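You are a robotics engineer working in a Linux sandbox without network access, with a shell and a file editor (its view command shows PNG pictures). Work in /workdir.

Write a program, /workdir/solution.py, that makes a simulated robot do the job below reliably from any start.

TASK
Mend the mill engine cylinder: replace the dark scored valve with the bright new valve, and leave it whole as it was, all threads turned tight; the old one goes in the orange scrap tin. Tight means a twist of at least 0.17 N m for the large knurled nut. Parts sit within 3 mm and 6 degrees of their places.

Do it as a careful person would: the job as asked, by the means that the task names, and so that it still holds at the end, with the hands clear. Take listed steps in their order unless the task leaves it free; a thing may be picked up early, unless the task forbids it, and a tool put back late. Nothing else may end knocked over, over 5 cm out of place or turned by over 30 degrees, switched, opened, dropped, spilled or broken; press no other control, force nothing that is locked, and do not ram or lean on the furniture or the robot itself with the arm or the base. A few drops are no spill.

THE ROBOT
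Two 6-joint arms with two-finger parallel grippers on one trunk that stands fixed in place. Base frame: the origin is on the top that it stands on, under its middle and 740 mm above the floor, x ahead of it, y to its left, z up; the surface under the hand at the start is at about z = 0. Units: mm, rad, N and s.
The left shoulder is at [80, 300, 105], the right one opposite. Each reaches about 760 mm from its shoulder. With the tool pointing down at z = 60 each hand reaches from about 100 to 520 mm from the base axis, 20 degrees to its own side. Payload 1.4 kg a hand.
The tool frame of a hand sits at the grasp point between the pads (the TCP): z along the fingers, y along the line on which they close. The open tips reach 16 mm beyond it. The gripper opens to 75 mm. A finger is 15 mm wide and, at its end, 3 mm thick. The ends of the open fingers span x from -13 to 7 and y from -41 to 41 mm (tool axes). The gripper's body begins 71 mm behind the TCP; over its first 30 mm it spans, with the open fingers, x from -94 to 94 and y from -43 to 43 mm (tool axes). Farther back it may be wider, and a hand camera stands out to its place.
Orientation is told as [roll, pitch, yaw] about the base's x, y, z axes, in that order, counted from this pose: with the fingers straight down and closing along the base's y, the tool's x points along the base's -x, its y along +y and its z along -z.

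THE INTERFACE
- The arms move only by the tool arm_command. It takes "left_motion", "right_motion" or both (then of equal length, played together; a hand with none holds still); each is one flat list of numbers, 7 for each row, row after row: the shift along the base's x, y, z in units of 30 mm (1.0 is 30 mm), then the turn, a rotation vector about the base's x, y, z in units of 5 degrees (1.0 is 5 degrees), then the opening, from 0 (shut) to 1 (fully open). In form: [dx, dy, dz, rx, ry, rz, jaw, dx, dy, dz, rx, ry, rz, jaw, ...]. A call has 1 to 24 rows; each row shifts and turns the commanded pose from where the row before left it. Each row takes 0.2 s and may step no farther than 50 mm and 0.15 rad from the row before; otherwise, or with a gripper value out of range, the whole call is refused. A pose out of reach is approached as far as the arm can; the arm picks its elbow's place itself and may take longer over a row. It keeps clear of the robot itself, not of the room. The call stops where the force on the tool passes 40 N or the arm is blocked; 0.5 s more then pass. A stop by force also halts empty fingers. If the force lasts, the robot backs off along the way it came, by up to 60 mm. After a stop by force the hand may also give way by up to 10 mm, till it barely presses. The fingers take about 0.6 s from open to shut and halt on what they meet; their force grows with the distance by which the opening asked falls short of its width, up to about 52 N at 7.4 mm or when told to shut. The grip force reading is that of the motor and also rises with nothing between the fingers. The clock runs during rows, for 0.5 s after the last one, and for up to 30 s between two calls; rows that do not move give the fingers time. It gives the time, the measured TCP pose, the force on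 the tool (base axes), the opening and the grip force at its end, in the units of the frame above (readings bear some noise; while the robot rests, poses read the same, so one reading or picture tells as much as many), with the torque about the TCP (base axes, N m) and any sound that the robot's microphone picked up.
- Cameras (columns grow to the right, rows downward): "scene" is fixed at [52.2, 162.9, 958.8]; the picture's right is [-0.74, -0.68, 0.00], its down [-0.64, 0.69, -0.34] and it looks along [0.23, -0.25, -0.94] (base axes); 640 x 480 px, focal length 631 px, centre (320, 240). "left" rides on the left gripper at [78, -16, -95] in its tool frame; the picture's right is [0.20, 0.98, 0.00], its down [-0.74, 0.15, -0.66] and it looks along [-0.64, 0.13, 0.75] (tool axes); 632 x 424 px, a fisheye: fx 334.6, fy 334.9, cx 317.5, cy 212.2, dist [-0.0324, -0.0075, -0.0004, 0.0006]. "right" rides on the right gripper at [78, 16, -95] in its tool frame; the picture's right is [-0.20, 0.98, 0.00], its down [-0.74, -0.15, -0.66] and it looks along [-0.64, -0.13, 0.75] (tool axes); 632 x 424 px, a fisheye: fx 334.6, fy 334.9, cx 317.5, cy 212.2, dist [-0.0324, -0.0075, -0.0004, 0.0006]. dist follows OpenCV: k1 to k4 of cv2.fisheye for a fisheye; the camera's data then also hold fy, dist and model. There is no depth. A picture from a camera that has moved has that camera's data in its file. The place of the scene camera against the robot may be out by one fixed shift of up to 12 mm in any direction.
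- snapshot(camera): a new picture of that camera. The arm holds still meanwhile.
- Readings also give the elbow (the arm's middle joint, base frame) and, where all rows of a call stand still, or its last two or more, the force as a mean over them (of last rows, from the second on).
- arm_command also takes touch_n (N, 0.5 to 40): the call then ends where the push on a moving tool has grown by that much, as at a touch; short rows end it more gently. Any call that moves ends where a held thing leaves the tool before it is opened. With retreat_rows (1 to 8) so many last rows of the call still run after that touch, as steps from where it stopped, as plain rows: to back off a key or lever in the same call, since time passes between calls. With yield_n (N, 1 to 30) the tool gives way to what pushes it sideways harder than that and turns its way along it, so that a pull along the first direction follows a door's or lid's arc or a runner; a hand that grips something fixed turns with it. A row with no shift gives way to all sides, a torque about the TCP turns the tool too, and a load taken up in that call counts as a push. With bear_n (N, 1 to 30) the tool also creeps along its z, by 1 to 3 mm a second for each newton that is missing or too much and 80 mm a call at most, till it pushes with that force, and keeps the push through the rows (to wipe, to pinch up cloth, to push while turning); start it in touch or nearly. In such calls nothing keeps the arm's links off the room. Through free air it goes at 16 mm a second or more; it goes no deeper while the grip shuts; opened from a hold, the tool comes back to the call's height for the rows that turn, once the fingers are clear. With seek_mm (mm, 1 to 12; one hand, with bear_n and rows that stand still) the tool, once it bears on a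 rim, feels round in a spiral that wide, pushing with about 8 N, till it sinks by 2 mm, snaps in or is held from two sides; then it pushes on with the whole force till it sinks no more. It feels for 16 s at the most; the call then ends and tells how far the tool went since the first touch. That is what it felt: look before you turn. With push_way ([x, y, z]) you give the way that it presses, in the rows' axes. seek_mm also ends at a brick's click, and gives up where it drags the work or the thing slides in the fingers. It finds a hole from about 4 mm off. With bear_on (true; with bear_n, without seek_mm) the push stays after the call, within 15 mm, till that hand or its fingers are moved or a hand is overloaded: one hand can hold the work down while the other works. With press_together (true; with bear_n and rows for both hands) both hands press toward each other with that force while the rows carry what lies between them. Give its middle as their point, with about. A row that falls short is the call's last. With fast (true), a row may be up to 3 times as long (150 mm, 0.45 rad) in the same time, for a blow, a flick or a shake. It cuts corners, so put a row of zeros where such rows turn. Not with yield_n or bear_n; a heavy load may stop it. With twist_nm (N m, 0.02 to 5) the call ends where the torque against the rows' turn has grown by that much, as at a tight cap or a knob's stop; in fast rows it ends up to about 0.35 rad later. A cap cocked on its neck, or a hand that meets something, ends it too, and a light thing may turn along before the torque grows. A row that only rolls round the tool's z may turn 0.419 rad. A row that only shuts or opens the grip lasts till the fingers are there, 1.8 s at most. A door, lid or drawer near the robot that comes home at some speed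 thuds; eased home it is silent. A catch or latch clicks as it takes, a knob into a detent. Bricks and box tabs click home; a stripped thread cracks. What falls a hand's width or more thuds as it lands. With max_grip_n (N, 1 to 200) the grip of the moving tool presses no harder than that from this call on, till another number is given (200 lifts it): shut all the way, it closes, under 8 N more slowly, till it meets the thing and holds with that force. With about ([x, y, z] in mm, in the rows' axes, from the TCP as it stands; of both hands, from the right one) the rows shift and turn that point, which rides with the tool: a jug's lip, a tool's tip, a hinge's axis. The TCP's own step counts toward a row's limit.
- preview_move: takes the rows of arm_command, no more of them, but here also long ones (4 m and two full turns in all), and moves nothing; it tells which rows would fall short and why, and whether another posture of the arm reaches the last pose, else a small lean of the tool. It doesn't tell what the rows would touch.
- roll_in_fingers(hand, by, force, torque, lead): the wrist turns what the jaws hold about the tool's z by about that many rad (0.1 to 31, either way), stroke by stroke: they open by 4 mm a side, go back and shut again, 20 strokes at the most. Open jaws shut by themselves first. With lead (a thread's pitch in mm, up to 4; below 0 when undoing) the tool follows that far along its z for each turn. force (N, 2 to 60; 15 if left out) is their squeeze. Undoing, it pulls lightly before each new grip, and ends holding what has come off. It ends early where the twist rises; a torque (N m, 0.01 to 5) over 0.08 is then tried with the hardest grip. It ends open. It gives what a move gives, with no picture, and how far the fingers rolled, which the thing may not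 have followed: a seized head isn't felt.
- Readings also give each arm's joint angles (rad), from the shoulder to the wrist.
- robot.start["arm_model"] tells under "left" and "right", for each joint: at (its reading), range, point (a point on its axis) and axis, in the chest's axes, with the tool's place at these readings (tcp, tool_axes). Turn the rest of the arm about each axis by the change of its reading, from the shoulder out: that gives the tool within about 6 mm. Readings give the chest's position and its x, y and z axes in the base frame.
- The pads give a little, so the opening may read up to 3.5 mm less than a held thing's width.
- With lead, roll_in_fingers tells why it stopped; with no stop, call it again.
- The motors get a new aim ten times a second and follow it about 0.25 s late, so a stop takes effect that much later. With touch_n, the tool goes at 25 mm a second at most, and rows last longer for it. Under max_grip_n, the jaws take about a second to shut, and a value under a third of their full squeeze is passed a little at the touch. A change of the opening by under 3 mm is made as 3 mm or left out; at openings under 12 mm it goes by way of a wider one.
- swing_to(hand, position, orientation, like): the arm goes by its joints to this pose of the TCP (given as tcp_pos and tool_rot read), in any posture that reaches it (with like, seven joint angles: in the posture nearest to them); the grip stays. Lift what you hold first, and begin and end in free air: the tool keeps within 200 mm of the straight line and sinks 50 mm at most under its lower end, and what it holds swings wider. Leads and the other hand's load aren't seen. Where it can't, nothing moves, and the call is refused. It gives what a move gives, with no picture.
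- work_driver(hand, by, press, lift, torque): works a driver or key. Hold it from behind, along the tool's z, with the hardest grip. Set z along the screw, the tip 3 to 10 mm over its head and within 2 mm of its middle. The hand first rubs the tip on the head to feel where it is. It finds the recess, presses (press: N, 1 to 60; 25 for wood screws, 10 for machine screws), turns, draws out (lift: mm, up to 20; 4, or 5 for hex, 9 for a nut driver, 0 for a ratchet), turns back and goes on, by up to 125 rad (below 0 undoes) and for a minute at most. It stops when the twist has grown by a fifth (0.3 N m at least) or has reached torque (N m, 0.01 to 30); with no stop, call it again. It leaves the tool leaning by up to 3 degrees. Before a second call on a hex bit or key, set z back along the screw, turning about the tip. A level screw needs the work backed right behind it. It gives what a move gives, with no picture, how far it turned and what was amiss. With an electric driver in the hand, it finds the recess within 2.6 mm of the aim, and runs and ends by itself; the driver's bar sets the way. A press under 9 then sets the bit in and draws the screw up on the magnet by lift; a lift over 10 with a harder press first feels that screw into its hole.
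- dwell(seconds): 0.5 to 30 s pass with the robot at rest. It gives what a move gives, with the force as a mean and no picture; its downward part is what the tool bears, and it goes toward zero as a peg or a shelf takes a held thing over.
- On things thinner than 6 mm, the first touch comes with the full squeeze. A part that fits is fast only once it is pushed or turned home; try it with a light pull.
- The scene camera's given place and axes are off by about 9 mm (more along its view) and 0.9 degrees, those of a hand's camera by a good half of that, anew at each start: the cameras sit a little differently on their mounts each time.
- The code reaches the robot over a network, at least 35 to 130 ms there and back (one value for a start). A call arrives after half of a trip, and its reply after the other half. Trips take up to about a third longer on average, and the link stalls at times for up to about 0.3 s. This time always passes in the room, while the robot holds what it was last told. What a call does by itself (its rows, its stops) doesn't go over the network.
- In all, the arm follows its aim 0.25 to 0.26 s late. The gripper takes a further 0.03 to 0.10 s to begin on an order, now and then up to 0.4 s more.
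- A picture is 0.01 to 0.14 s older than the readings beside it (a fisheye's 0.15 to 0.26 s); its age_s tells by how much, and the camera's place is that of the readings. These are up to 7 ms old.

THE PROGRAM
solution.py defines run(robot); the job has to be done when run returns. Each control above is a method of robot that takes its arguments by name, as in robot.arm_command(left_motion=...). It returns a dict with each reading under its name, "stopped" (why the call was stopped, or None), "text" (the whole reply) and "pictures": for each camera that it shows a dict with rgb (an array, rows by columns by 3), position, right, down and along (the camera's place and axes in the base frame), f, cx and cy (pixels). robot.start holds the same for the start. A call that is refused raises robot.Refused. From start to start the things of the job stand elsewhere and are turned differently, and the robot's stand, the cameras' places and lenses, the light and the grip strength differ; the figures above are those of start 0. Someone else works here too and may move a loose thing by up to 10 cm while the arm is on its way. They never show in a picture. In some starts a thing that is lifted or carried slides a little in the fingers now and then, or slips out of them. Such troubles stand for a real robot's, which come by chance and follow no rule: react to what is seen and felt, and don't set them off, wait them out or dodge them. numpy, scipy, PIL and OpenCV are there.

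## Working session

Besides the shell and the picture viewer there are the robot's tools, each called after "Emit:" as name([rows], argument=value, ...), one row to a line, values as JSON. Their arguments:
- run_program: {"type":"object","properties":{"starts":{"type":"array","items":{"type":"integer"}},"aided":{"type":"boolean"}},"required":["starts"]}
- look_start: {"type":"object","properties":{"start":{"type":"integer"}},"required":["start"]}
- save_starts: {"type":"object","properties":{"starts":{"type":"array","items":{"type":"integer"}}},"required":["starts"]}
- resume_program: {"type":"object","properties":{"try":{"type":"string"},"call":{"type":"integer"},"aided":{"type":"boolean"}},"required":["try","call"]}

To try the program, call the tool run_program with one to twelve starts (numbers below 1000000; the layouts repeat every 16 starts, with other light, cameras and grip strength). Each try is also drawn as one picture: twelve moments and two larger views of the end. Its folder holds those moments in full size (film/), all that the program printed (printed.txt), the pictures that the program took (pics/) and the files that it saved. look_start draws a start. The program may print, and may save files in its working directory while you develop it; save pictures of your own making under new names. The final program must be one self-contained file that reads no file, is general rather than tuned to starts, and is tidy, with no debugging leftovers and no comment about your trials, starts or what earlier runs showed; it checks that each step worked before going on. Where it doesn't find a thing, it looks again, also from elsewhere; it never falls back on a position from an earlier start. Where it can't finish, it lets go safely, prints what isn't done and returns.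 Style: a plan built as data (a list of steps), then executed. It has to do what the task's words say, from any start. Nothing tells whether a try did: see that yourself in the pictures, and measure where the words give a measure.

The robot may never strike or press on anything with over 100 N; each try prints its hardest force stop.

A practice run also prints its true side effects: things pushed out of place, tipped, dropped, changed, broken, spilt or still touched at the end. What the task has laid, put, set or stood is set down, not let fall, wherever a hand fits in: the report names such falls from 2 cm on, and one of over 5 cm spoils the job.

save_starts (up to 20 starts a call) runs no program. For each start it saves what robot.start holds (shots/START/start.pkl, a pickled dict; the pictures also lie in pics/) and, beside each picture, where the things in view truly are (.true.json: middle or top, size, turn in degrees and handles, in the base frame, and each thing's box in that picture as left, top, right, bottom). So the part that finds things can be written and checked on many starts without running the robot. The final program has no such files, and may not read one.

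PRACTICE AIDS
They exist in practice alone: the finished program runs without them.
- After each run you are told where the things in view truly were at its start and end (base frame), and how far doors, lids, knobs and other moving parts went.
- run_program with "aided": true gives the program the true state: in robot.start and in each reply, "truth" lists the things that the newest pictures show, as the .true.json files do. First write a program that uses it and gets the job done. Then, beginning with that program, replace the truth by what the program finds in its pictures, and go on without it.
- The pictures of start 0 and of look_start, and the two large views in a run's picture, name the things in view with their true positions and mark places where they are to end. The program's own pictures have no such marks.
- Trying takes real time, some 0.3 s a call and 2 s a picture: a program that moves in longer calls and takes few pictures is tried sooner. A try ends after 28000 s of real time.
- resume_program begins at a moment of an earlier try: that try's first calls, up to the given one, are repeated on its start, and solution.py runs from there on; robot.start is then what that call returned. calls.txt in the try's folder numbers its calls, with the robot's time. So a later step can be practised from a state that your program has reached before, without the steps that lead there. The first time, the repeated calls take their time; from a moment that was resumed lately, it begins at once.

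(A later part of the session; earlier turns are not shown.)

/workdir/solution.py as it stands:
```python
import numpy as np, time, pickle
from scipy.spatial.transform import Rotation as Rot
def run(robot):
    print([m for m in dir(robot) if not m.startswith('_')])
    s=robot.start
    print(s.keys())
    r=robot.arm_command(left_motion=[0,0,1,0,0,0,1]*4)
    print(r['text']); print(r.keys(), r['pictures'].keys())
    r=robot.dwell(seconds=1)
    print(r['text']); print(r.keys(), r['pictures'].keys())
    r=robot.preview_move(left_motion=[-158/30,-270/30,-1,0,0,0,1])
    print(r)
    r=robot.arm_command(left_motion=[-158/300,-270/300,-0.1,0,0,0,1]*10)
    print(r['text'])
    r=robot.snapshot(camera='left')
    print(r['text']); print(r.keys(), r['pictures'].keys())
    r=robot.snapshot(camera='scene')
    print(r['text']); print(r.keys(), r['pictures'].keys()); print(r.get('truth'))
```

Emit:
run_program(starts=[0], aided=true)

```text
start 0: the program ran to its end; ended at 6 s after 6 calls; force stops 0; side effects: lv cover is still touched; picture: runs/003_start0/film.png
truly, at the start (base frame, mm): bright new valve middle [236.0, -209.0, 21.0], turned 66.0 degrees; blue valve chest middle [240.0, 25.0, 92.0], turned -90.0 degrees; bright chest plate middle [240.0, 25.0, 107.0], turned -90.0 degrees; large knurled nut middle [240.0, 54.0, 118.0], turned -90.0 degrees; large knurled nut middle [240.0, -4.0, 118.0], turned -90.0 degrees; orange scrap tin top [315.0, -175.0, 16.0], turned -90.0 degrees; orange scrap tin middle [315.0, -175.0, 23.0], turned -90.0 degrees; yellow duster middle [279.0, 506.0, 13.0], its own corners [[166.0, 430.0, 1.0], [383.0, 436.0, 1.0], [379.0, 591.0, 1.0], [178.0, 590.0, 1.0]], 40% lying open; valve leaflet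 middle [565.0, 66.0, 133.0], turned -85.0 degrees; valve repair board middle [295.0, 25.0, 6.0], turned -90.0 degrees; blue mill cylinder middle [240.0, 25.0, 68.0], turned -90.0 degrees
truly, at the end (base frame, mm): bright new valve middle [236.0, -209.0, 21.0], turned 66.0 degrees; blue valve chest middle [240.0, 25.0, 92.0], turned -90.0 degrees; bright chest plate middle [240.0, 25.0, 107.0], turned -90.0 degrees; large knurled nut middle [240.0, 54.0, 118.0], turned -90.0 degrees; large knurled nut middle [240.0, -4.0, 118.0], turned -90.0 degrees; orange scrap tin top [315.0, -175.0, 16.0], turned -90.0 degrees; blue mill cylinder middle [240.0, 25.0, 68.0], turned -90.0 degrees; valve repair board middle [295.0, 25.0, 6.0], turned -90.0 degrees; orange scrap tin middle [315.0, -175.0, 23.0], turned -90.0 degrees; valve leaflet middle [565.0, 66.0, 133.0], turned -85.0 degrees
12.0]}, {'name': 'blue mill cylinder', 'centre': [240.0, 25.0, 68.0], 'size': [156.0, 104.0, 111.0], 'yaw': -90.0, 'tilt': 0, 'foot_top_z': [12.0, 123.0]}], 'pictures': {}}
time_s: 5.4
left_tcp_pos: [264.4, 42.4, 127.3]
left_tool_rot: [0.03, -0.093, 0.038]
left_ft_force: [5.8, 6.1, 3.3]
left_torque: [-0.11, 0.01, 0.14]
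left_finger_gap: 74.6
left_gripper_force: 0.1
left_joint angles: [0.843, 0.291, 0.0, 1.47, 1.346, 1.66, 0.88]
left_elbow: [124.1, 228.9, 358.0]
right_tcp_pos: [398.8, -295.4, 126.5]
right_tool_rot: [0.008, 0.026, 0.002]
right_ft_force: [-0.1, 0.3, 0.2]
right_torque: [-0.01, 0.01, -0.02]
right_finger_gap: 74.9
right_gripper_force: 0.0
right_joint angles: [0.009, 0.463, 0.0, 1.251, 1.452, 1.564, 0.007]
right_elbow: [198.1, -299.2, 341.2]
left joints allow a turn about the tool's z of: [3.142, -1.047]
chest position: [0.1, 0.0, 105.0]
chest axes: [[1.0, 0.0, 0.0], [0.0, 1.0, 0.0], [0.0, 0.0, 1.0]]
taken
dict_keys(['stopped', 'text', 'taken', 'truth', 'pictures']) dict_keys(['left'])
taken
dict_keys(['stopped', 'text', 'taken', 'truth', 'pictures']) dict_keys(['scene'])
[{'name': 'bright new valve', 'centre': [236.0, -209.0, 21.0], 'size': [24.0, 22.0, 17.0], 'yaw': 66.0, 'tilt': 0, 'foot_top_z': [12.0, 29.0]}, {'name': 'blue valve chest', 'centre': [240.0, 25.0, 92.0], 'size': [78.0, 50.0, 20.0], 'yaw': -90.0, 'tilt': 0, 'foot_top_z': [82.0, 102.0]}, {'name': 'bright chest plate', 'centre': [240.0, 25.0, 107.0], 'size': [78.0, 50.0, 10.0], 'yaw': -90.0, 'tilt': 0, 'foot_top_z': [102.0, 112.0]}, {'name': 'large knurled nut', 'centre': [240.0, 54.0, 118.0], 'size': [25.0, 25.0, 13.0], 'yaw': -90.0, 'tilt': 0, 'foot_top_z': [112.0, 125.0]}, {'name': 'large knurled nut', 'centre': [240.0, -4.0, 118.0], 'size': [25.0, 25.0, 13.0], 'yaw': -90.0, 'tilt': 0, 'foot_top_z': [112.0, 125.0]}, {'name': 'orange scrap tin', 'top': [315.0, -175.0, 16.0], 'size': [96.0, 66.0], 'yaw': -90.0}, {'name': 'blue mill cylinder', 'centre': [240.0, 25.0, 68.0], 'size': [156.0, 104.0, 111.0], 'yaw': -90.0, 'tilt': 0, 'foot_top_z': [12.0, 123.0]}, {'name': 'valve repair board', 'centre': [295.0, 25.0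, 6.0], 'size': [540.0, 250.0, 12.0], 'yaw': -90.0, 'tilt': 0, 'foot_top_z': [0.0, 12.0]}, {'name': 'orange scrap tin', 'centre': [315.0, -175.0, 23.0], 'size': [110.0, 80.0, 22.0], 'yaw': -90.0, 'tilt': 0, 'foot_top_z': [12.0, 34.0]}, {'name': 'valve leaflet', 'centre': [565.0, 66.0, 133.0], 'size': [420.0, 193.0, 265.0], 'yaw': -85.0, 'tilt': 0, 'foot_top_z': [0.0, 265.0]}]
```

```bash
cd /workdir; ls -R runs/003_start0; cut -c1-600 runs/003_start0/printed.txt | head -90; cat runs/003_start0/calls.txt | cut -c1-300
```

```text
runs/003_start0:
calls.txt
film
film.png
pics
printed.txt
solution.py

runs/003_start0/film:
00_0s.png
01_0s.png
02_5s.png
03_5s.png
04_5s.png
05_5s.png
06_6s.png
07_6s.png
08_6s.png
09_6s.png
10_6s.png
11_6s.png

runs/003_start0/pics:
000_left.json
000_left.png
000_right.json
000_right.png
000_scene.json
000_scene.png
006_left.json
006_left.png
007_scene.json
007_scene.png
['Refused', 'start']
dict_keys(['stopped', 'text', 'time_s', 'left_tcp_pos', 'left_tool_rot', 'left_ft_force', 'left_torque', 'left_finger_gap', 'left_gripper_force', 'left_joint angles', 'left_elbow', 'right_tcp_pos', 'right_tool_rot', 'right_ft_force', 'right_torque', 'right_finger_gap', 'right_gripper_force', 'right_joint angles', 'right_elbow', 'chest position', 'chest axes', 'truth', 'pictures', 'arm_model'])
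time_s: 1.0
left_tcp_pos: [396.0, 294.3, 152.7]
left_tool_rot: [-0.007, 0.003, 0.0]
left_ft_force: [-1.6, 1.0, -0.3]
left_torque: [0.04, -0.01, 0.02]
left_finger_gap: 74.9
left_gripper_force: 0.1
left_joint angles: [0.012, 0.443, 0.0, 1.171, 1.531, 1.564, 0.012]
left_elbow: [193.2, 298.2, 343.0]
left hand out of reach, approached as far as the arm can: row 2 (row 2: joint 4 at its end (1 is at the shoulder); short by 32.0 mm and 0.0 rad)
right_tcp_pos: [398.8, -295.3, 126.5]
right_tool_rot: [0.007, 0.024, 0.002]
right_ft_force: [-0.3, 0.6, 0.2]
right_torque: [-0.01, 0.03, -0.01]
right_finger_gap: 74.9
right_gripper_force: 0.1
right_joint angles: [0.01, 0.463, 0.0, 1.251, 1.452, 1.564, 0.007]
right_elbow: [198.1, -299.2, 341.2]
left joints allow a turn about the tool's z of: [2.094, -2.094]
chest position: [0.1, 0.0, 105.0]
chest axes: [[1.0, 0.0, 0.0], [0.0, 1.0, 0.0], [0.0, 0.0, 1.0]]
dict_keys(['stopped', 'text', 'time_s', 'left_tcp_pos', 'left_tool_rot', 'left_ft_force', 'left_torque', 'left_finger_gap', 'left_gripper_force', 'left_joint angles', 'left_elbow', 'left hand out of reach, approached as far as the arm can', 'right_tcp_pos', 'right_tool_rot', 'right_ft_force', 'right_torque', 'right_finger_gap', 'right_gripper_force', 'right_joint angles', 'right_elbow', "left joints allow a turn about the tool's z of", 'chest position', 'chest axes', 'truth', 'pictures']) dict_keys([])
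time_s: 2.6
left_tcp_pos: [396.1, 294.2, 152.6]
left_tool_rot: [-0.007, 0.003, 0.0]
left_ft_force: [-0.6, 0.4, -0.4]
left_mean force: [-1.04, 0.39, -0.67]
left_torque: [-0.01, -0.01, 0.0]
left_finger_gap: 74.9
left_gripper_force: 0.2
left_joint angles: [0.012, 0.445, 0.0, 1.169, 1.531, 1.564, 0.012]
left_elbow: [193.2, 298.2, 343.0]
right_tcp_pos: [398.8, -295.3, 126.5]
right_tool_rot: [0.008, 0.026, 0.002]
right_ft_force: [0.7, 0.5, -1.0]
right_mean force: [0.07, -0.01, 0.22]
right_torque: [0.02, -0.01, 0.03]
right_finger_gap: 74.9
right_gripper_force: 0.1
right_joint angles: [0.01, 0.463, 0.0, 1.251, 1.452, 1.564, 0.007]
right_elbow: [198.1, -299.2, 341.2]
chest position: [0.1, 0.0, 105.0]
chest axes: [[1.0, 0.0, 0.0], [0.0, 1.0, 0.0], [0.0, 0.0, 1.0]]
dict_keys(['stopped', 'text', 'time_s', 'left_tcp_pos', 'left_tool_rot', 'left_ft_force', 'left_mean force', 'left_torque', 'left_finger_gap', 'left_gripper_force', 'left_joint angles', 'left_elbow', 'right_tcp_pos', 'right_tool_rot', 'right_ft_force', 'right_mean force', 'right_torque', 'right_finger_gap', 'right_gripper_force', 'right_joint angles', 'right_elbow', 'chest position', 'chest axes', 'truth', 'pictures']) dict_keys([])
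{'stopped': None, 'text': 'every row is in reach', 'every row is in reach': '', 'truth': [{'name': 'bright new valve', 'centre': [236.0, -209.0, 21.0], 'size': [24.0, 22.0, 17.0], 'yaw': 66.0, 'tilt': 0, 'foot_top_z': [12.0, 29.0]}, {'name': 'blue valve chest', 'centre': [240.0, 25.0, 92.0], 'size': [78.0, 50.0, 20.0], 'yaw': -90.0, 'tilt': 0, 'foot_top_z': [82.0, 102.0]}, {'name': 'bright chest plate', 'centre': [240.0, 25.0, 107.0], 'size': [78.0, 50.0, 10.0], 'yaw': -90.0, 'tilt': 0, 'foot_top_z': [102.0, 112.0]}, {'name': 'large knurled nut', 'centre': [240.0, 54.0, 118.0], 'size': [25.0, 
time_s: 5.4
left_tcp_pos: [264.4, 42.4, 127.3]
left_tool_rot: [0.03, -0.093, 0.038]
left_ft_force: [5.8, 6.1, 3.3]
left_torque: [-0.11, 0.01, 0.14]
left_finger_gap: 74.6
left_gripper_force: 0.1
left_joint angles: [0.843, 0.291, 0.0, 1.47, 1.346, 1.66, 0.88]
left_elbow: [124.1, 228.9, 358.0]
right_tcp_pos: [398.8, -295.4, 126.5]
right_tool_rot: [0.008, 0.026, 0.002]
right_ft_force: [-0.1, 0.3, 0.2]
right_torque: [-0.01, 0.01, -0.02]
right_finger_gap: 74.9
right_gripper_force: 0.0
right_joint angles: [0.009, 0.463, 0.0, 1.251, 1.452, 1.564, 0.007]
right_elbow: [198.1, -299.2, 341.2]
left joints allow a turn about the tool's z of: [3.142, -1.047]
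chest position: [0.1, 0.0, 105.0]
chest axes: [[1.0, 0.0, 0.0], [0.0, 1.0, 0.0], [0.0, 0.0, 1.0]]
taken
dict_keys(['stopped', 'text', 'taken', 'truth', 'pictures']) dict_keys(['left'])
taken
dict_keys(['stopped', 'text', 'taken', 'truth', 'pictures']) dict_keys(['scene'])
[{'name': 'bright new valve', 'centre': [236.0, -209.0, 21.0], 'size': [24.0, 22.0, 17.0], 'yaw': 66.0, 'tilt': 0, 'foot_top_z': [12.0, 29.0]}, {'name': 'blue valve chest', 'centre': [240.0, 25.0, 92.0], 'size': [78.0, 50.0, 20.0], 'yaw': -90.0, 'tilt': 0, 'foot_top_z': [82.0, 102.0]}, {'name': 'bright chest plate', 'centre': [240.0, 25.0, 107.0], 'size': [78.0, 50.0, 10.0], 'yaw': -90.0, 'tilt': 0, 'foot_top_z': [102.0, 112.0]}, {'name': 'large knurled nut', 'centre': [240.0, 54.0, 118.0], 'size': [25.0, 25.0, 13.0], 'yaw': -90.0, 'tilt': 0, 'foot_top_z': [112.0, 125.0]}, {'name': 'large knur
1 1.0 s arm_command
2 2.6 s dwell
3 2.7 s preview_move
4 5.4 s arm_command
5 5.5 s snapshot
6 5.6 s snapshot
```

View /workdir/runs/003_start0/film.png

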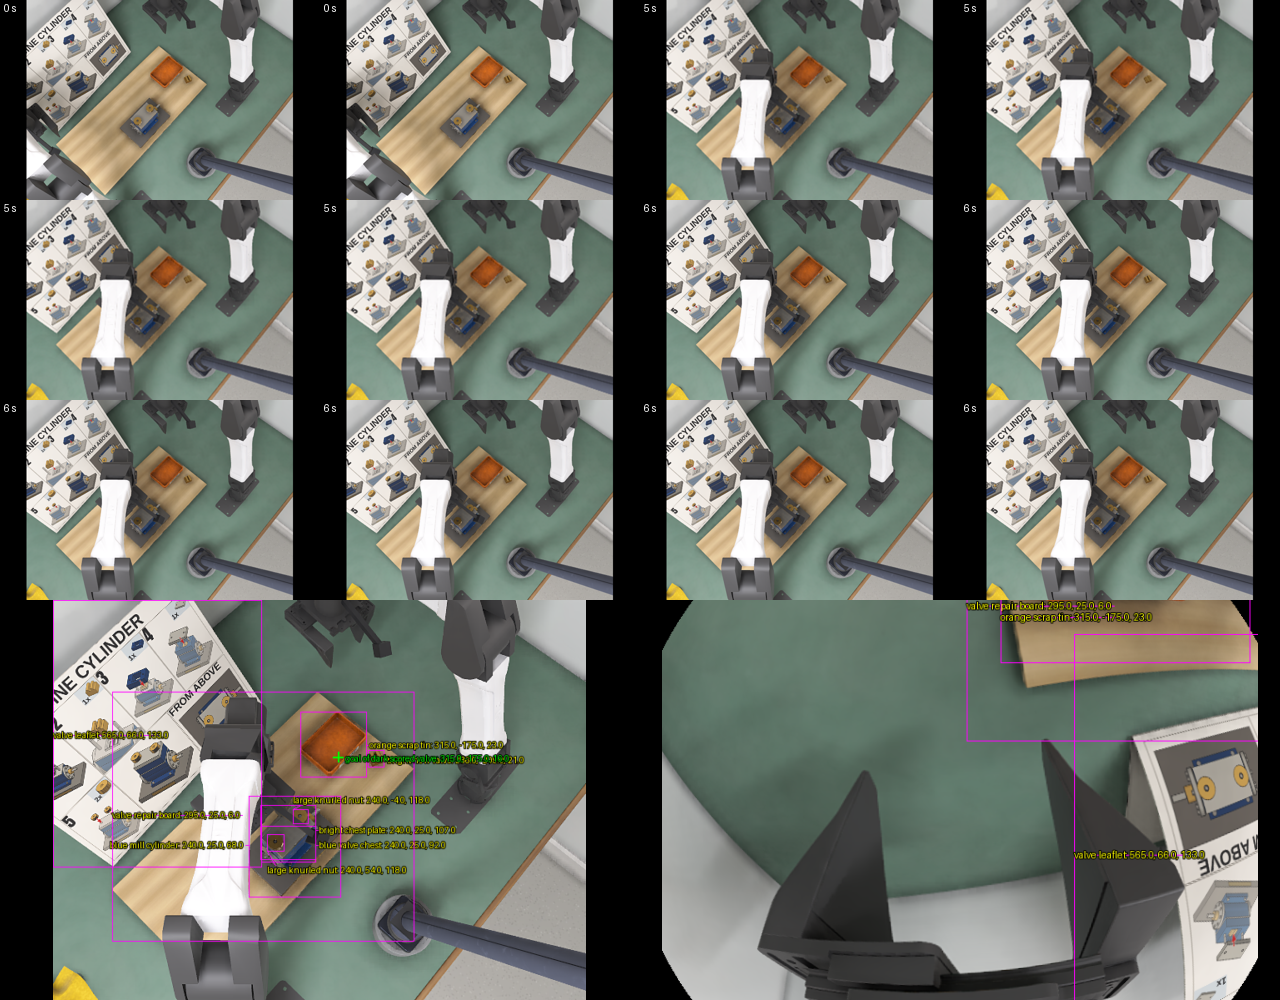

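```bash
mkdir -p /workdir/dev; cd /workdir/dev; cat > kin.py <<'EOF'
import numpy as np, pickle
from scipy.spatial.transform import Rotation as Rot
DOWN=np.diag([-1.,1.,-1.])
def rv(v): return Rot.from_rotvec(v).as_matrix()
def rpy(a): return Rot.from_euler('xyz',a).as_matrix()@DOWN
class Kin:
    def __init__(s,start,side):
        m=start['arm_model'][side]
        s.idx=[0,1,3,4,5,6]
        s.q0=np.array(m['at'])[s.idx]; s.lim=np.array(m['range'])[s.idx]
        c=np.array([0,0,105.])
        s.pt=np.array(m['point'])[s.idx]+c; s.ax=np.array(m['axis'])[s.idx]
        s.ax/=np.linalg.norm(s.ax,axis=1)[:,None]
        s.p0=np.array(m['tcp'])+c; s.R0=Rot.from_matrix(np.array(m['tool_axes']).T).as_matrix()
    def fk(s,q,full=False):
        R=np.eye(3); t=np.zeros(3); P=[];A=[]
        for i in range(6):
            P.append(R@s.pt[i]+t);A.append(R@s.ax[i])
            r=rv(s.ax[i]*(q[i]-s.q0[i])); t=t+R@(s.pt[i]-r@s.pt[i]); R=R@r
        p=R@s.p0+t; Rt=R@s.R0
        return (p,Rt,np.array(P),np.array(A)) if full else (p,Rt)
    def ik(s,p,R,q=None):
        q=s.q0.copy() if q is None else np.array(q,float)
        for it in range(60):
            pp,RR,P,A=s.fk(q,True)
            e=np.r_[p-pp,200*Rot.from_matrix(R@RR.T).as_rotvec()]
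            if np.linalg.norm(e)<1e-3: return q,True
            J=np.vstack([np.cross(A,pp-P).T,200*A.T])
            dq=np.linalg.solve(J.T@J+4*np.eye(6),J.T@e)
            q=q+dq*min(1,0.4/np.abs(dq).max())
        return q,False
    def margin(s,q): return np.minimum(q-s.lim[:,0],s.lim[:,1]-q)
EOF
python3 -c "
from kin import *
st=pickle.load(open('../shots/0/start.pkl','rb'))
k=Kin(st,'left')
q=np.array([0.843, 0.291, 1.47, 1.346, 1.66, 0.88]); p,R=k.fk(q); print(p,Rot.from_matrix(R@DOWN).as_euler('xyz'))
# max z vs radius, yaw rel to radial
for yaw in (0,45,90,120):
    row=[]
    for r in range(150,620,40):
        best=None;q=None
        for z in range(0,300,4):
            q,ok=k.ik(np.array([60+r,300,z]),rpy([0,0,np.radians(yaw)]),q)
            if ok and k.margin(q).min()>=0: best=z
            if not ok: q=None
        row.append((r,best))
    print(yaw,row)
"
cd ..; python3 -c "
import json,pickle
for s in (0,16,5,21,37,7,23,39,500007,9,25,13,1005):
    t=json.load(open(f'shots/{s}/pics/000_scene.true.json'))['things']
    d=pickle.load(open(f'shots/{s}/start.pkl','rb'))
    print(s,s%16,d['pictures']['scene']['position'],[(x['centre'],x['yaw'],x['tilt']) for x in t if x['name'] in('bright new valve','blue mill cylinder','orange scrap tin') and 'centre' in x])
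"
```

```text
[264.12158538  42.41775397 127.04248223] [ 0.03008499 -0.0908373   0.03711331]
0 [(150, 168), (190, 176), (230, 180), (270, 172), (310, 164), (350, 144), (390, 120), (430, 76), (470, 8), (510, None), (550, None), (590, None)]
45 [(150, 164), (190, 176), (230, 180), (270, 176), (310, 168), (350, 152), (390, 128), (430, 92), (470, 36), (510, None), (550, None), (590, None)]
90 [(150, 152), (190, 168), (230, 176), (270, 180), (310, 176), (350, 164), (390, 148), (430, 120), (470, 80), (510, 12), (550, None), (590, None)]
120 [(150, 140), (190, 160), (230, 172), (270, 176), (310, 176), (350, 172), (390, 156), (430, 136), (470, 104), (510, 56), (550, None), (590, None)]
0 0 [ 52.2 162.9 958.8] [([236.0, -209.0, 21.0], 66.0, 0), ([315.0, -175.0, 23.0], -90.0, 0), ([240.0, 25.0, 68.0], -90.0, 0)]
16 0 [ -10.2 -145.3  944.1] [([236.0, -209.0, 21.0], 66.0, 0), ([315.0, -175.0, 23.0], -90.0, 0), ([240.0, 25.0, 68.0], -90.0, 0)]
5 5 [-80.  450.8 808.4] [([197.0, -118.0, 11.0], 110.0, 90), ([365.0, -125.0, 23.0], -90.0, 0), ([290.0, 75.0, 68.0], -90.0, 0)]
21 5 [-118.4 -381.   835.3] [([197.0, -118.0, 11.0], 110.0, 90), ([365.0, -125.0, 23.0], -90.0, 0), ([290.0, 75.0, 68.0], -90.0, 0)]
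37 5 [ -54.4 -360.2  880.4] [([197.0, -118.0, 11.0], 110.0, 90), ([365.0, -125.0, 23.0], -90.0, 0), ([290.0, 75.0, 68.0], -90.0, 0)]
7 7 [-74.3 375.1 838.4] [([181.0, -44.0, 9.0], 11.0, 180), ([365.0, -125.0, 23.0], -90.0, 0), ([290.0, 75.0, 68.0], -90.0, 0)]
23 7 [-161.8  344.8  803.8] [([181.0, -44.0, 9.0], 11.0, 180), ([365.0, -125.0, 23.0], -90.0, 0), ([290.0, 75.0, 68.0], -90.0, 0)]
39 7 [ -47.3 -448.7  801.6] [([181.0, -44.0, 9.0], 11.0, 180), ([365.0, -125.0, 23.0], -90.0, 0), ([290.0, 75.0, 68.0], -90.0, 0)]
500007 7 [  24.6 -550.6  743.3] [([181.0, -44.0, 9.0], 11.0, 180), ([365.0, -125.0, 23.0], -90.0, 0), ([290.0, 75.0, 68.0], -90.0, 0)]
9 9 [  -1.7  122.2 1004.4] [([208.0, -19.0, 15.0], -138.0, 31), ([357.0, -78.0, 23.0], 170.0, 0), ([290.0, 75.0, 68.0], -90.0, 0)]
25 9 [-286.6 -476.9  650.1] [([208.0, -19.0, 15.0], -138.0, 31), ([357.0, -78.0, 23.0], 170.0, 0), ([290.0, 75.0, 68.0], -90.0, 0)]
13 13 [ -40.  -447.3  819.7] [([293.0, -31.0, 21.0], 78.0, 0), ([365.0, -125.0, 23.0], -90.0, 0), ([290.0, 75.0, 68.0], -90.0, 0)]
1005 13 [ -67.5 -335.9  874.6] [([293.0, -31.0, 21.0], 78.0, 0), ([365.0, -125.0, 23.0], -90.0, 0), ([290.0, 75.0, 68.0], -90.0, 0)]
```

```bash
cd /workdir/dev; cat > base0.py <<'EOF'
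import numpy as np, pickle, time, cv2
from scipy.spatial.transform import Rotation as Rot
DOWN=np.diag([-1.,1.,-1.])
def rv(v): return Rot.from_rotvec(v).as_matrix()
def logr(R): return Rot.from_matrix(R).as_rotvec()
def rpy(a): return Rot.from_euler('xyz',a).as_matrix()@DOWN
def ypr(yaw,pitch=0,roll=0): return rpy(np.radians([roll,pitch,yaw]))
np.set_printoptions(precision=2,suppress=True,linewidth=200)
class Kin:
    def __init__(s,start,side):
        m=start['arm_model'][side]
        s.idx=[0,1,3,4,5,6]
        s.q0=np.array(m['at'])[s.idx]; s.lim=np.array(m['range'])[s.idx]
        c=np.array([0,0,105.])
        s.pt=np.array(m['point'])[s.idx]+c; s.ax=np.array(m['axis'])[s.idx]
        s.ax/=np.linalg.norm(s.ax,axis=1)[:,None]
        s.p0=np.array(m['tcp'])+c; s.R0=Rot.from_matrix(np.array(m['tool_axes']).T).as_matrix()
    def fk(s,q,full=False):
        R=np.eye(3); t=np.zeros(3); P=[];A=[]
        for i in range(6):
            P.append(R@s.pt[i]+t);A.append(R@s.ax[i])
            r=rv(s.ax[i]*(q[i]-s.q0[i])); t=t+R@(s.pt[i]-r@s.pt[i]); R=R@r
        p=R@s.p0+t; Rt=R@s.R0
        return (p,Rt,np.array(P),np.array(A)) if full else (p,Rt)
    def ik(s,p,R,q=None):
        q=s.q0.copy() if q is None else np.array(q,float)
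        for it in range(60):
            pp,RR,P,A=s.fk(q,True)
            e=np.r_[p-pp,200*logr(R@RR.T)]
            if np.linalg.norm(e)<1e-3: return q,True
            J=np.vstack([np.cross(A,pp-P).T,200*A.T])
            dq=np.linalg.solve(J.T@J+4*np.eye(6),J.T@e)
            q=q+dq*min(1,0.4/np.abs(dq).max())
        return q,False
    def margin(s,q): return np.minimum(q-s.lim[:,0],s.lim[:,1]-q)
LOG=[]
class Arm:
    def __init__(s,robot,side):
        s.robot=robot;s.side=side;s.kin=Kin(robot.start,side);s.jaw=1.;s.read(robot.start)
        s.cp,s.cR=s.p.copy(),s.R.copy()
    def read(s,r):
        s.r=r;k=s.side+'_'
        s.p=np.array(r[k+'tcp_pos']);s.R=rpy(r[k+'tool_rot']);s.q=np.array(r[k+'joint angles'])[s.kin.idx]
        s.F=np.array(r[k+'ft_force']);s.T=np.array(r[k+'torque']);s.gap=r[k+'finger_gap'];s.gf=r[k+'gripper_force']
    def show(s,tag=''):
        extra=[l for l in s.r['text'].split('\n') if not l.startswith(('left_','right_','chest','time_s')) and 'joints allow' not in l]
        print(tag,'t=%.1f'%s.r['time_s'],'p',s.p,'dp',s.p-s.cp,'dR',np.degrees(logr(s.R@s.cR.T)),'F',s.F,'T',s.T,'gap',s.gap,s.gf,s.r['stopped'] or '',extra or '')
    def play(s,poses,**kw):
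        for i in range(0,len(poses),24):
            rows=[]
            for p,R in poses[i:i+24]:
                rows+=list((p-s.cp)/30)+list(np.degrees(logr(R@s.cR.T))/5)+[s.jaw]
                s.cp,s.cR=np.array(p,float),R
            s.read(s.robot.arm_command(**{s.side+'_motion':[float(x) for x in rows]},**kw))
    def line(s,p,R=None,step=20,rest=0,**kw):
        R=s.cR if R is None else R; p=np.array(p,float); w=logr(R@s.cR.T)
        n=int(max(1,np.ceil(np.linalg.norm(p-s.cp)/step),np.ceil(np.linalg.norm(w)/0.12)))
        s.play([(s.cp+(p-s.cp)*t,rv(w*t)@s.cR) for t in np.arange(1,n+1)/n]+[(p,R)]*rest,**kw)
    def joint(s,p,R):
        p=np.array(p,float)
        q0,_=s.kin.ik(s.cp,s.cR,s.q); q1,ok=s.kin.ik(p,R,s.kin.q0)
        assert ok and s.kin.margin(q1).min()>0.01,(p,q1,ok)
        n=int(max(1,np.ceil(np.abs(q1-q0).max()/0.07)))
        s.play([s.kin.fk(q0+(q1-q0)*t) for t in np.arange(1,n+1)/n])
    def grip(s,jaw,**kw):
        s.jaw=jaw;s.play([(s.cp,s.cR)],**kw)
    def snap(s,tag='',cam=None):
        r=s.robot.snapshot(camera=cam or s.side);pic=r['pictures'][cam or s.side]
        LOG.append(dict(tag=tag,side=s.side,cam=cam or s.side,pic=pic,p=s.p,R=s.R,q=s.q,gap=s.gap,cp=s.cp,cR=s.cR,F=s.F,truth=r.get('truth')))
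        return pic
def dump(): pickle.dump(LOG,open('log.pkl','wb'))
EOF
cat > e1.py <<'EOF'
def run(robot):
  try:
    L=Arm(robot,'left');R=Arm(robot,'right')
    L.snap('start')
    L.joint([330,280,200],ypr(0,-20));L.show()
    L.joint([380,110,190],ypr(0,-40));L.show();L.snap('leaf')
    L.joint([420,150,150],ypr(0,-30));L.show();L.snap('leaf')
    L.joint([420,60,200],ypr(0,-30));L.show();L.snap('leaf')
    L.joint([380,110,190],ypr(0,-40));L.show()
    L.joint([240,125,170],ypr(0,0));L.show();L.snap('top0')
    L.line([240,125,145]);L.show();L.snap('top0')
    L.line([240,125,165]);L.show();L.snap('top0')
    L.line([240,125,165],ypr(-90));L.show();L.snap('top90')
    L.line([240,125,145]);L.show();L.snap('top90')
    for d in ([2,0,0],[2,0,0],[2,0,0],[-2,0,0],[-2,0,0],[-2,0,0],[0,2,0],[0,2,0],[0,2,0],[0,-2,0],[0,-2,0],[0,-2,0],[0,0,2],[0,0,2],[0,0,2],[0,0,-2],[0,0,-2],[0,0,-2]):
        L.line(L.cp+d);L.show(str(d))
    L.line([240,125,165]);L.show()
    L.line([240,250,165]);L.show();L.snap('side')
    L.line([240,230,100]);L.show();L.snap('side')
    R.joint([250,-200,150],ypr(30,0));R.show()
    R.joint([191,-72,80],ypr(54,0));R.show();R.snap('valve')
    R.line([191,-72,50]);R.show();R.snap('valve')
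    R.line([191,-72,50],ypr(100));R.show();R.snap('valve')
    R.line([191,-72,50],ypr(144));R.show();R.snap('valve')
    R.line([191,-72,50],ypr(0));R.show();R.snap('valve')
    R.line([191,-72,50],ypr(-36));R.show();R.snap('valve')
    R.line([191,-72,100]);R.grip(0);R.show();R.snap('shut')
  finally: dump()
EOF
cat base0.py e1.py > ../solution.py
```

```text
(no output)
```

Emit:
run_program(starts=[1], aided=true)

```text
start 1: the program ran to its end; ended at 57 s after 58 calls; force stops 0; side effects: none; picture: runs/004_start1/film.png
truly, at the start (base frame, mm): bright new valve middle [191.0, -72.0, 21.0], turned -36.0 degrees; blue valve chest middle [240.0, 125.0, 92.0], turned -90.0 degrees; bright chest plate middle [240.0, 125.0, 107.0], turned -90.0 degrees; large knurled nut middle [240.0, 154.0, 118.0], turned -90.0 degrees; large knurled nut middle [240.0, 96.0, 118.0], turned -90.0 degrees; orange scrap tin top [315.0, -75.0, 16.0], turned -90.0 degrees; valve repair board middle [295.0, 125.0, 6.0], turned -90.0 degrees; valve leaflet middle [556.0, 118.0, 133.0], turned -88.0 degrees; blue mill cylinder middle [240.0, 125.0, 68.0], turned -90.0 degrees; orange scrap tin middle [315.0, -75.0, 23.0], turned -90.0 degrees; yellow duster middle [279.0, 606.0, 13.0], its own corners [[166.0, 530.0, 1.0], [383.0, 536.0, 1.0], [379.0, 691.0, 1.0], [178.0, 690.0, 1.0]], 40% lying open
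truly, at the end (base frame, mm): bright new valve middle [191.0, -72.0, 21.0], turned -36.0 degrees; blue valve chest middle [240.0, 125.0, 92.0], turned -90.0 degrees; bright chest plate middle [240.0, 125.0, 107.0], turned -90.0 degrees; large knurled nut middle [240.0, 154.0, 118.0], turned -90.0 degrees; large knurled nut middle [240.0, 96.0, 118.0], turned -90.0 degrees; orange scrap tin top [315.0, -75.0, 16.0], turned -90.0 degrees; blue mill cylinder middle [240.0, 125.0, 68.0], turned -90.0 degrees; orange scrap tin middle [315.0, -75.0, 23.0], turned -90.0 degrees; valve repair board middle [295.0, 125.0, 6.0], turned -90.0 degrees; valve leaflet middle [556.0, 118.0, 133.0], turned -88.0 degrees; yellow duster middle [279.0, 606.0, 13.0], its own corners [[166.0, 530.0, 1.0], [383.0, 536.0, 1.0], [379.0, 691.0, 1.0], [178.0, 690.0, 1.0]], 40% lying open
75.0 0.0  
[0, -2, 0] t=28.2 p [240.8 128.8 145.3] dp [0.8 1.8 0.3] dR [ 0.74 -0.   -0.18] F [ 0.   0.1 -0.4] T [ 0.02 -0.01  0.03] gap 75.0 0.0  
[0, -2, 0] t=29.0 p [240.6 128.7 145.3] dp [0.6 3.7 0.3] dR [ 0.74 -0.   -0.18] F [-0.1  1.2 -0.1] T [ 0.   -0.01 -0.02] gap 75.0 0.1  
[0, 0, 2] t=29.8 p [241.  127.9 146.2] dp [ 1.   2.9 -0.8] dR [ 0.63 -0.12 -0.18] F [ 0.1  0.8 -1.1] T [-0.01 -0.02 -0.03] gap 75.0 0.1  
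[0, 0, 2] t=30.5 p [241.3 127.2 148.1] dp [ 1.3  2.2 -0.9] dR [ 0.4  -0.29 -0.18] F [ 0.1  1.  -1.2] T [ 0.01 -0.02  0.  ] gap 75.0 0.1  
[0, 0, 2] t=31.3 p [241.6 127.  149.2] dp [ 1.6  2.  -1.8] dR [ 0.29 -0.29 -0.18] F [-0.8  1.1 -0.4] T [-0.01 -0.02 -0.01] gap 75.0 0.0  
[0, 0, -2] t=32.1 p [241.9 127.  149.2] dp [1.9 2.  0.2] dR [ 0.29 -0.29 -0.18] F [-1.1  0.1 -0.6] T [ 0.   -0.03 -0.05] gap 75.0 0.1  
[0, 0, -2] t=32.9 p [241.7 126.5 149.1] dp [1.7 1.5 2.1] dR [ 0.17 -0.4  -0.24] F [0.  0.3 0.5] T [ 0.02 -0.01 -0.03] gap 75.0 0.1  
[0, 0, -2] t=33.6 p [241.7 126.4 147.3] dp [1.7 1.4 2.3] dR [ 0.17 -0.4  -0.24] F [ 0.3 -0.4  0.1] T [0.01 0.04 0.01] gap 75.0 0.0  
 t=34.4 p [241.4 127.4 164.4] dp [ 1.4  2.4 -0.6] dR [ 0.29 -0.29 -0.18] F [-0.3  2.2 -0.8] T [ 0.01 -0.03 -0.02] gap 75.0 0.2  
 t=36.4 p [243.5 249.4 165.3] dp [ 3.5 -0.6  0.3] dR [ 0.52 -0.52  0.1 ] F [ 1.6 -1.4  0.9] T [ 0.01 -0.01  0.  ] gap 75.0 0.1  
 t=37.9 p [241.1 231.9 103.5] dp [1.1 1.9 3.5] dR [ 0.4  -0.52 -0.19] F [0.5 0.2 1.3] T [ 0.01  0.03 -0.04] gap 75.0 0.3  
 t=40.1 p [ 249.4 -199.4  150.7] dp [-0.6  0.6  0.7] dR [ 0.25  0.6  -1.07] F [ 1.9 -0.4  1.5] T [0.04 0.01 0.  ] gap 75.0 0.1  
 t=42.3 p [192.3 -72.1  84.8] dp [ 1.3 -0.1  4.8] dR [ 0.62 -0.31 -0.03] F [ 0.6 -0.8  1.5] T [ 0.01  0.   -0.01] gap 75.0 0.1  
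 t=43.4 p [191.9 -70.4  54.5] dp [0.9 1.6 4.5] dR [ 0.62 -0.31  0.2 ] F [ 0.5 -0.6  0.8] T [-0.01  0.02  0.07] gap 75.0 0.1  
 t=45.4 p [190.7 -71.3  48.7] dp [-0.3  0.7 -1.3] dR [-0.44  0.22 -0.71] F [0.9 1.4 0.8] T [-0.03  0.03 -0.03] gap 75.0 0.3  
 t=47.7 p [190.9 -71.8  49.4] dp [-0.1  0.2 -0.6] dR [-0.42  0.1  -0.7 ] F [0.1 1.2 0.5] T [-0.01  0.01 -0.04] gap 75.0 0.1  
 t=52.6 p [190.4 -70.8  49.4] dp [-0.6  1.2 -0.6] dR [-0.23  0.34  0.69] F [-0.5  0.  -0.1] T [ 0.   -0.03  0.  ] gap 75.0 0.2  
 t=54.5 p [189.4 -70.8  50. ] dp [-1.6  1.2  0. ] dR [-0.26  0.33  0.82] F [1.1 0.9 0.3] T [-0.01 -0.02  0.  ] gap 75.0 0.0  
 t=57.1 p [189.3 -71.7  97.1] dp [-1.7  0.3 -2.9] dR [-0.4   0.43  0.08] F [-0.2  0.  -0.9] T [ 0.    0.   -0.02] gap 0.0 40.4
```

```bash
cd /workdir; d=$(ls -d runs/* | tail -1); ls $d $d/pics | tr '\n' ' '; cat $d/printed.txt
```

```text
runs/004_start1: calls.txt film film.png log.pkl pics printed.txt solution.py  runs/004_start1/pics: 000_left.json 000_left.png 000_right.json 000_right.png 000_scene.json 000_scene.png 001_left.json 001_left.png 004_left.json 004_left.png 007_left.json 007_left.png 009_left.json 009_left.png 013_left.json 013_left.png 015_left.json 015_left.png 017_left.json 017_left.png 020_left.json 020_left.png 022_left.json 022_left.png 046_left.json 046_left.png 048_left.json 048_left.png 052_right.json 052_right.png 054_right.json 054_right.png 056_right.json 056_right.png 059_right.json 059_right.png 061_right.json 061_right.png 064_right.json 064_right.png 067_right.json 067_right.png  t=2.3 p [330.6 281.8 200.5] dp [0.6 1.8 0.5] dR [-0.27  0.52 -0.21] F [1.7 0.2 1.5] T [-0.01  0.03 -0.04] gap 75.0 0.1  
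 t=4.6 p [379.6 111.5 194.5] dp [-0.4  1.5  4.5] dR [-0.48  0.01 -0.58] F [-0.1  1.7  1.3] T [ 0.    0.03 -0.06] gap 75.0 0.1  
 t=6.1 p [418.3 150.8 151.4] dp [-1.7  0.8  1.4] dR [ 0.25 -0.48  0.43] F [-0.5  1.1 -0.3] T [ 0.   -0.02  0.  ] gap 75.0 0.1  
 t=8.3 p [418.2  61.2 201.4] dp [-1.8  1.2  1.4] dR [-0.45  0.21 -0.26] F [-1.4  1.9 -2. ] T [-0.04  0.   -0.02] gap 75.0 0.0  
 t=10.8 p [379.3 108.6 188.3] dp [-0.7 -1.4 -1.7] dR [-0.26  0.81 -0.22] F [ 0.9 -0.5  0.5] T [-0.02  0.04 -0.01] gap 75.0 0.0  
 t=13.3 p [240.1 127.7 169.1] dp [ 0.1  2.7 -0.9] dR [ 0.4  -0.4  -0.23] F [ 0.6  0.2 -0.1] T [ 0.02 -0.01  0.05] gap 75.0 0.0  
 t=14.4 p [241.5 126.5 145.8] dp [1.5 1.5 0.8] dR [ 0.63 -0.23 -0.17] F [ 0.5  0.2 -0.2] T [ 0.   -0.01  0.03] gap 75.0 0.0  
 t=15.2 p [239.9 126.7 163.1] dp [-0.1  1.7 -1.9] dR [ 0.52 -0.29 -0.17] F [-1.1  1.3 -0.7] T [ 0.05 -0.01  0.03] gap 75.0 0.0  
 t=18.7 p [243.  123.8 164.6] dp [ 3.  -1.2 -0.4] dR [ 0.4  -0.28  0.5 ] F [ 0.7 -0.8  1.5] T [0.03 0.   0.05] gap 75.0 0.1  
 t=19.5 p [241.5 124.9 144.9] dp [ 1.5 -0.1 -0.1] dR [0.8  0.12 0.5 ] F [ 1.5 -1.1  1.9] T [ 0.03 -0.02  0.  ] gap 75.0 0.1  
[2, 0, 0] t=20.4 p [242.8 125.8 144.6] dp [ 0.8  0.8 -0.4] dR [0.92 0.12 0.33] F [ 1.1 -0.7  0. ] T [0.04 0.03 0.02] gap 75.0 0.0  
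[2, 0, 0] t=21.2 p [243.  126.  144.6] dp [-1.   1.  -0.4] dR [0.92 0.12 0.22] F [-0.3 -0.9  0.3] T [0.06 0.01 0.01] gap 75.0 0.0  
[2, 0, 0] t=22.0 p [244.5 127.  144.6] dp [-1.5  2.  -0.4] dR [0.92 0.12 0.1 ] F [-1.   1.6 -1. ] T [0.05 0.   0.02] gap 75.0 0.1  
[-2, 0, 0] t=22.7 p [244.  126.6 144.6] dp [ 0.   1.6 -0.4] dR [ 0.92  0.11 -0.01] F [ 0.3 -0.3  1.2] T [ 0.01  0.   -0.01] gap 75.0 0.1  
[-2, 0, 0] t=23.5 p [243.4 126.5 144.7] dp [ 1.4  1.5 -0.3] dR [ 0.8   0.11 -0.13] F [ 1.9 -1.4  0.6] T [ 0.03 -0.01  0.01] gap 75.0 0.0  
[-2, 0, 0] t=24.3 p [242.7 126.4 144.4] dp [ 2.7  1.4 -0.6] dR [ 0.92  0.23 -0.12] F [ 1.4 -0.3  0.1] T [ 0.   -0.01  0.02] gap 75.0 0.1  
[0, 2, 0] t=25.1 p [241.7 128.  144.3] dp [ 1.7  1.  -0.7] dR [ 0.92  0.23 -0.12] F [ 0.4 -0.2  0.8] T [0.03 0.03 0.01] gap 75.0 0.1  
[0, 2, 0] t=25.9 p [241.7 129.  144.8] dp [ 1.7  0.  -0.2] dR [ 0.8   0.11 -0.01] F [ 1.  -1.7  0.7] T [ 0.02  0.   -0.02] gap 75.0 0.0  
[0, 2, 0] t=26.6 p [241.6 130.  145.1] dp [ 1.6 -1.   0.1] dR [0.69 0.   0.1 ] F [ 0.8 -0.9  0.7] T [ 0.02 -0.03  0.01] gap 75.0 0.0  
[0, -2, 0] t=27.4 p [241.2 129.6 145.1] dp [1.2 0.6 0.1] dR [ 0.69 -0.   -0.01] F [ 1.  -0.3  0.7] T [ 0.01 -0.03 -0.03] gap 75.0 0.0  
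[0, -2, 0] t=28.2 p [240.8 128.8 145.3] dp [0.8 1.8 0.3] dR [ 0.74 -0.   -0.18] F [ 0.   0.1 -0.4] T [ 0.02 -0.01  0.03] gap 75.0 0.0  
[0, -2, 0] t=29.0 p [240.6 128.7 145.3] dp [0.6 3.7 0.3] dR [ 0.74 -0.   -0.18] F [-0.1  1.2 -0.1] T [ 0.   -0.01 -0.02] gap 75.0 0.1  
[0, 0, 2] t=29.8 p [241.  127.9 146.2] dp [ 1.   2.9 -0.8] dR [ 0.63 -0.12 -0.18] F [ 0.1  0.8 -1.1] T [-0.01 -0.02 -0.03] gap 75.0 0.1  
[0, 0, 2] t=30.5 p [241.3 127.2 148.1] dp [ 1.3  2.2 -0.9] dR [ 0.4  -0.29 -0.18] F [ 0.1  1.  -1.2] T [ 0.01 -0.02  0.  ] gap 75.0 0.1  
[0, 0, 2] t=31.3 p [241.6 127.  149.2] dp [ 1.6  2.  -1.8] dR [ 0.29 -0.29 -0.18] F [-0.8  1.1 -0.4] T [-0.01 -0.02 -0.01] gap 75.0 0.0  
[0, 0, -2] t=32.1 p [241.9 127.  149.2] dp [1.9 2.  0.2] dR [ 0.29 -0.29 -0.18] F [-1.1  0.1 -0.6] T [ 0.   -0.03 -0.05] gap 75.0 0.1  
[0, 0, -2] t=32.9 p [241.7 126.5 149.1] dp [1.7 1.5 2.1] dR [ 0.17 -0.4  -0.24] F [0.  0.3 0.5] T [ 0.02 -0.01 -0.03] gap 75.0 0.1  
[0, 0, -2] t=33.6 p [241.7 126.4 147.3] dp [1.7 1.4 2.3] dR [ 0.17 -0.4  -0.24] F [ 0.3 -0.4  0.1] T [0.01 0.04 0.01] gap 75.0 0.0  
 t=34.4 p [241.4 127.4 164.4] dp [ 1.4  2.4 -0.6] dR [ 0.29 -0.29 -0.18] F [-0.3  2.2 -0.8] T [ 0.01 -0.03 -0.02] gap 75.0 0.2  
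 t=36.4 p [243.5 249.4 165.3] dp [ 3.5 -0.6  0.3] dR [ 0.52 -0.52  0.1 ] F [ 1.6 -1.4  0.9] T [ 0.01 -0.01  0.  ] gap 75.0 0.1  
 t=37.9 p [241.1 231.9 103.5] dp [1.1 1.9 3.5] dR [ 0.4  -0.52 -0.19] F [0.5 0.2 1.3] T [ 0.01  0.03 -0.04] gap 75.0 0.3  
 t=40.1 p [ 249.4 -199.4  150.7] dp [-0.6  0.6  0.7] dR [ 0.25  0.6  -1.07] F [ 1.9 -0.4  1.5] T [0.04 0.01 0.  ] gap 75.0 0.1  
 t=42.3 p [192.3 -72.1  84.8] dp [ 1.3 -0.1  4.8] dR [ 0.62 -0.31 -0.03] F [ 0.6 -0.8  1.5] T [ 0.01  0.   -0.01] gap 75.0 0.1  
 t=43.4 p [191.9 -70.4  54.5] dp [0.9 1.6 4.5] dR [ 0.62 -0.31  0.2 ] F [ 0.5 -0.6  0.8] T [-0.01  0.02  0.07] gap 75.0 0.1  
 t=45.4 p [190.7 -71.3  48.7] dp [-0.3  0.7 -1.3] dR [-0.44  0.22 -0.71] F [0.9 1.4 0.8] T [-0.03  0.03 -0.03] gap 75.0 0.3  
 t=47.7 p [190.9 -71.8  49.4] dp [-0.1  0.2 -0.6] dR [-0.42  0.1  -0.7 ] F [0.1 1.2 0.5] T [-0.01  0.01 -0.04] gap 75.0 0.1  
 t=52.6 p [190.4 -70.8  49.4] dp [-0.6  1.2 -0.6] dR [-0.23  0.34  0.69] F [-0.5  0.  -0.1] T [ 0.   -0.03  0.  ] gap 75.0 0.2  
 t=54.5 p [189.4 -70.8  50. ] dp [-1.6  1.2  0. ] dR [-0.26  0.33  0.82] F [1.1 0.9 0.3] T [-0.01 -0.02  0.  ] gap 75.0 0.0  
 t=57.1 p [189.3 -71.7  97.1] dp [-1.7  0.3 -2.9] dR [-0.4   0.43  0.08] F [-0.2  0.  -0.9] T [ 0.    0.   -0.02] gap 0.0 40.4  
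```

```bash
cd /workdir/dev; cat > mont.py <<'EOF'
import sys,cv2,numpy as np
def mont(ims,cols,out,scale=1,labels=None):
    ims=[cv2.resize(i,None,fx=scale,fy=scale,interpolation=cv2.INTER_CUBIC if scale>1 else cv2.INTER_AREA) if scale!=1 else i.copy() for i in ims]
    h=max(i.shape[0] for i in ims);w=max(i.shape[1] for i in ims)
    rows=-(-len(ims)//cols);M=np.zeros((rows*h,cols*w,3),np.uint8)
    for k,i in enumerate(ims):
        if i.ndim==2: i=cv2.cvtColor(i,cv2.COLOR_GRAY2BGR)
        if labels: cv2.putText(i,str(labels[k]),(3,14),0,0.45,(0,255,255),1)
        M[k//cols*h:k//cols*h+i.shape[0],k%cols*w:k%cols*w+i.shape[1]]=i
    cv2.imwrite(out,M)
EOF
python3 -c "
from mont import *
d='../runs/004_start1/pics/'
mont([cv2.imread(d+n+'.png')[::-1,::-1] for n in ['004_left','007_left']],1,'/tmp/a.png',1.7)
mont([cv2.imread(d+n+'.png') for n in ['013_left','015_left','020_left','022_left','046_left','048_left']],2,'/tmp/b.png')
mont([cv2.imread(d+n+'.png') for n in ['052_right','054_right','056_right','059_right','064_right','067_right']],2,'/tmp/c.png')
"
```

```text
(no output)
```

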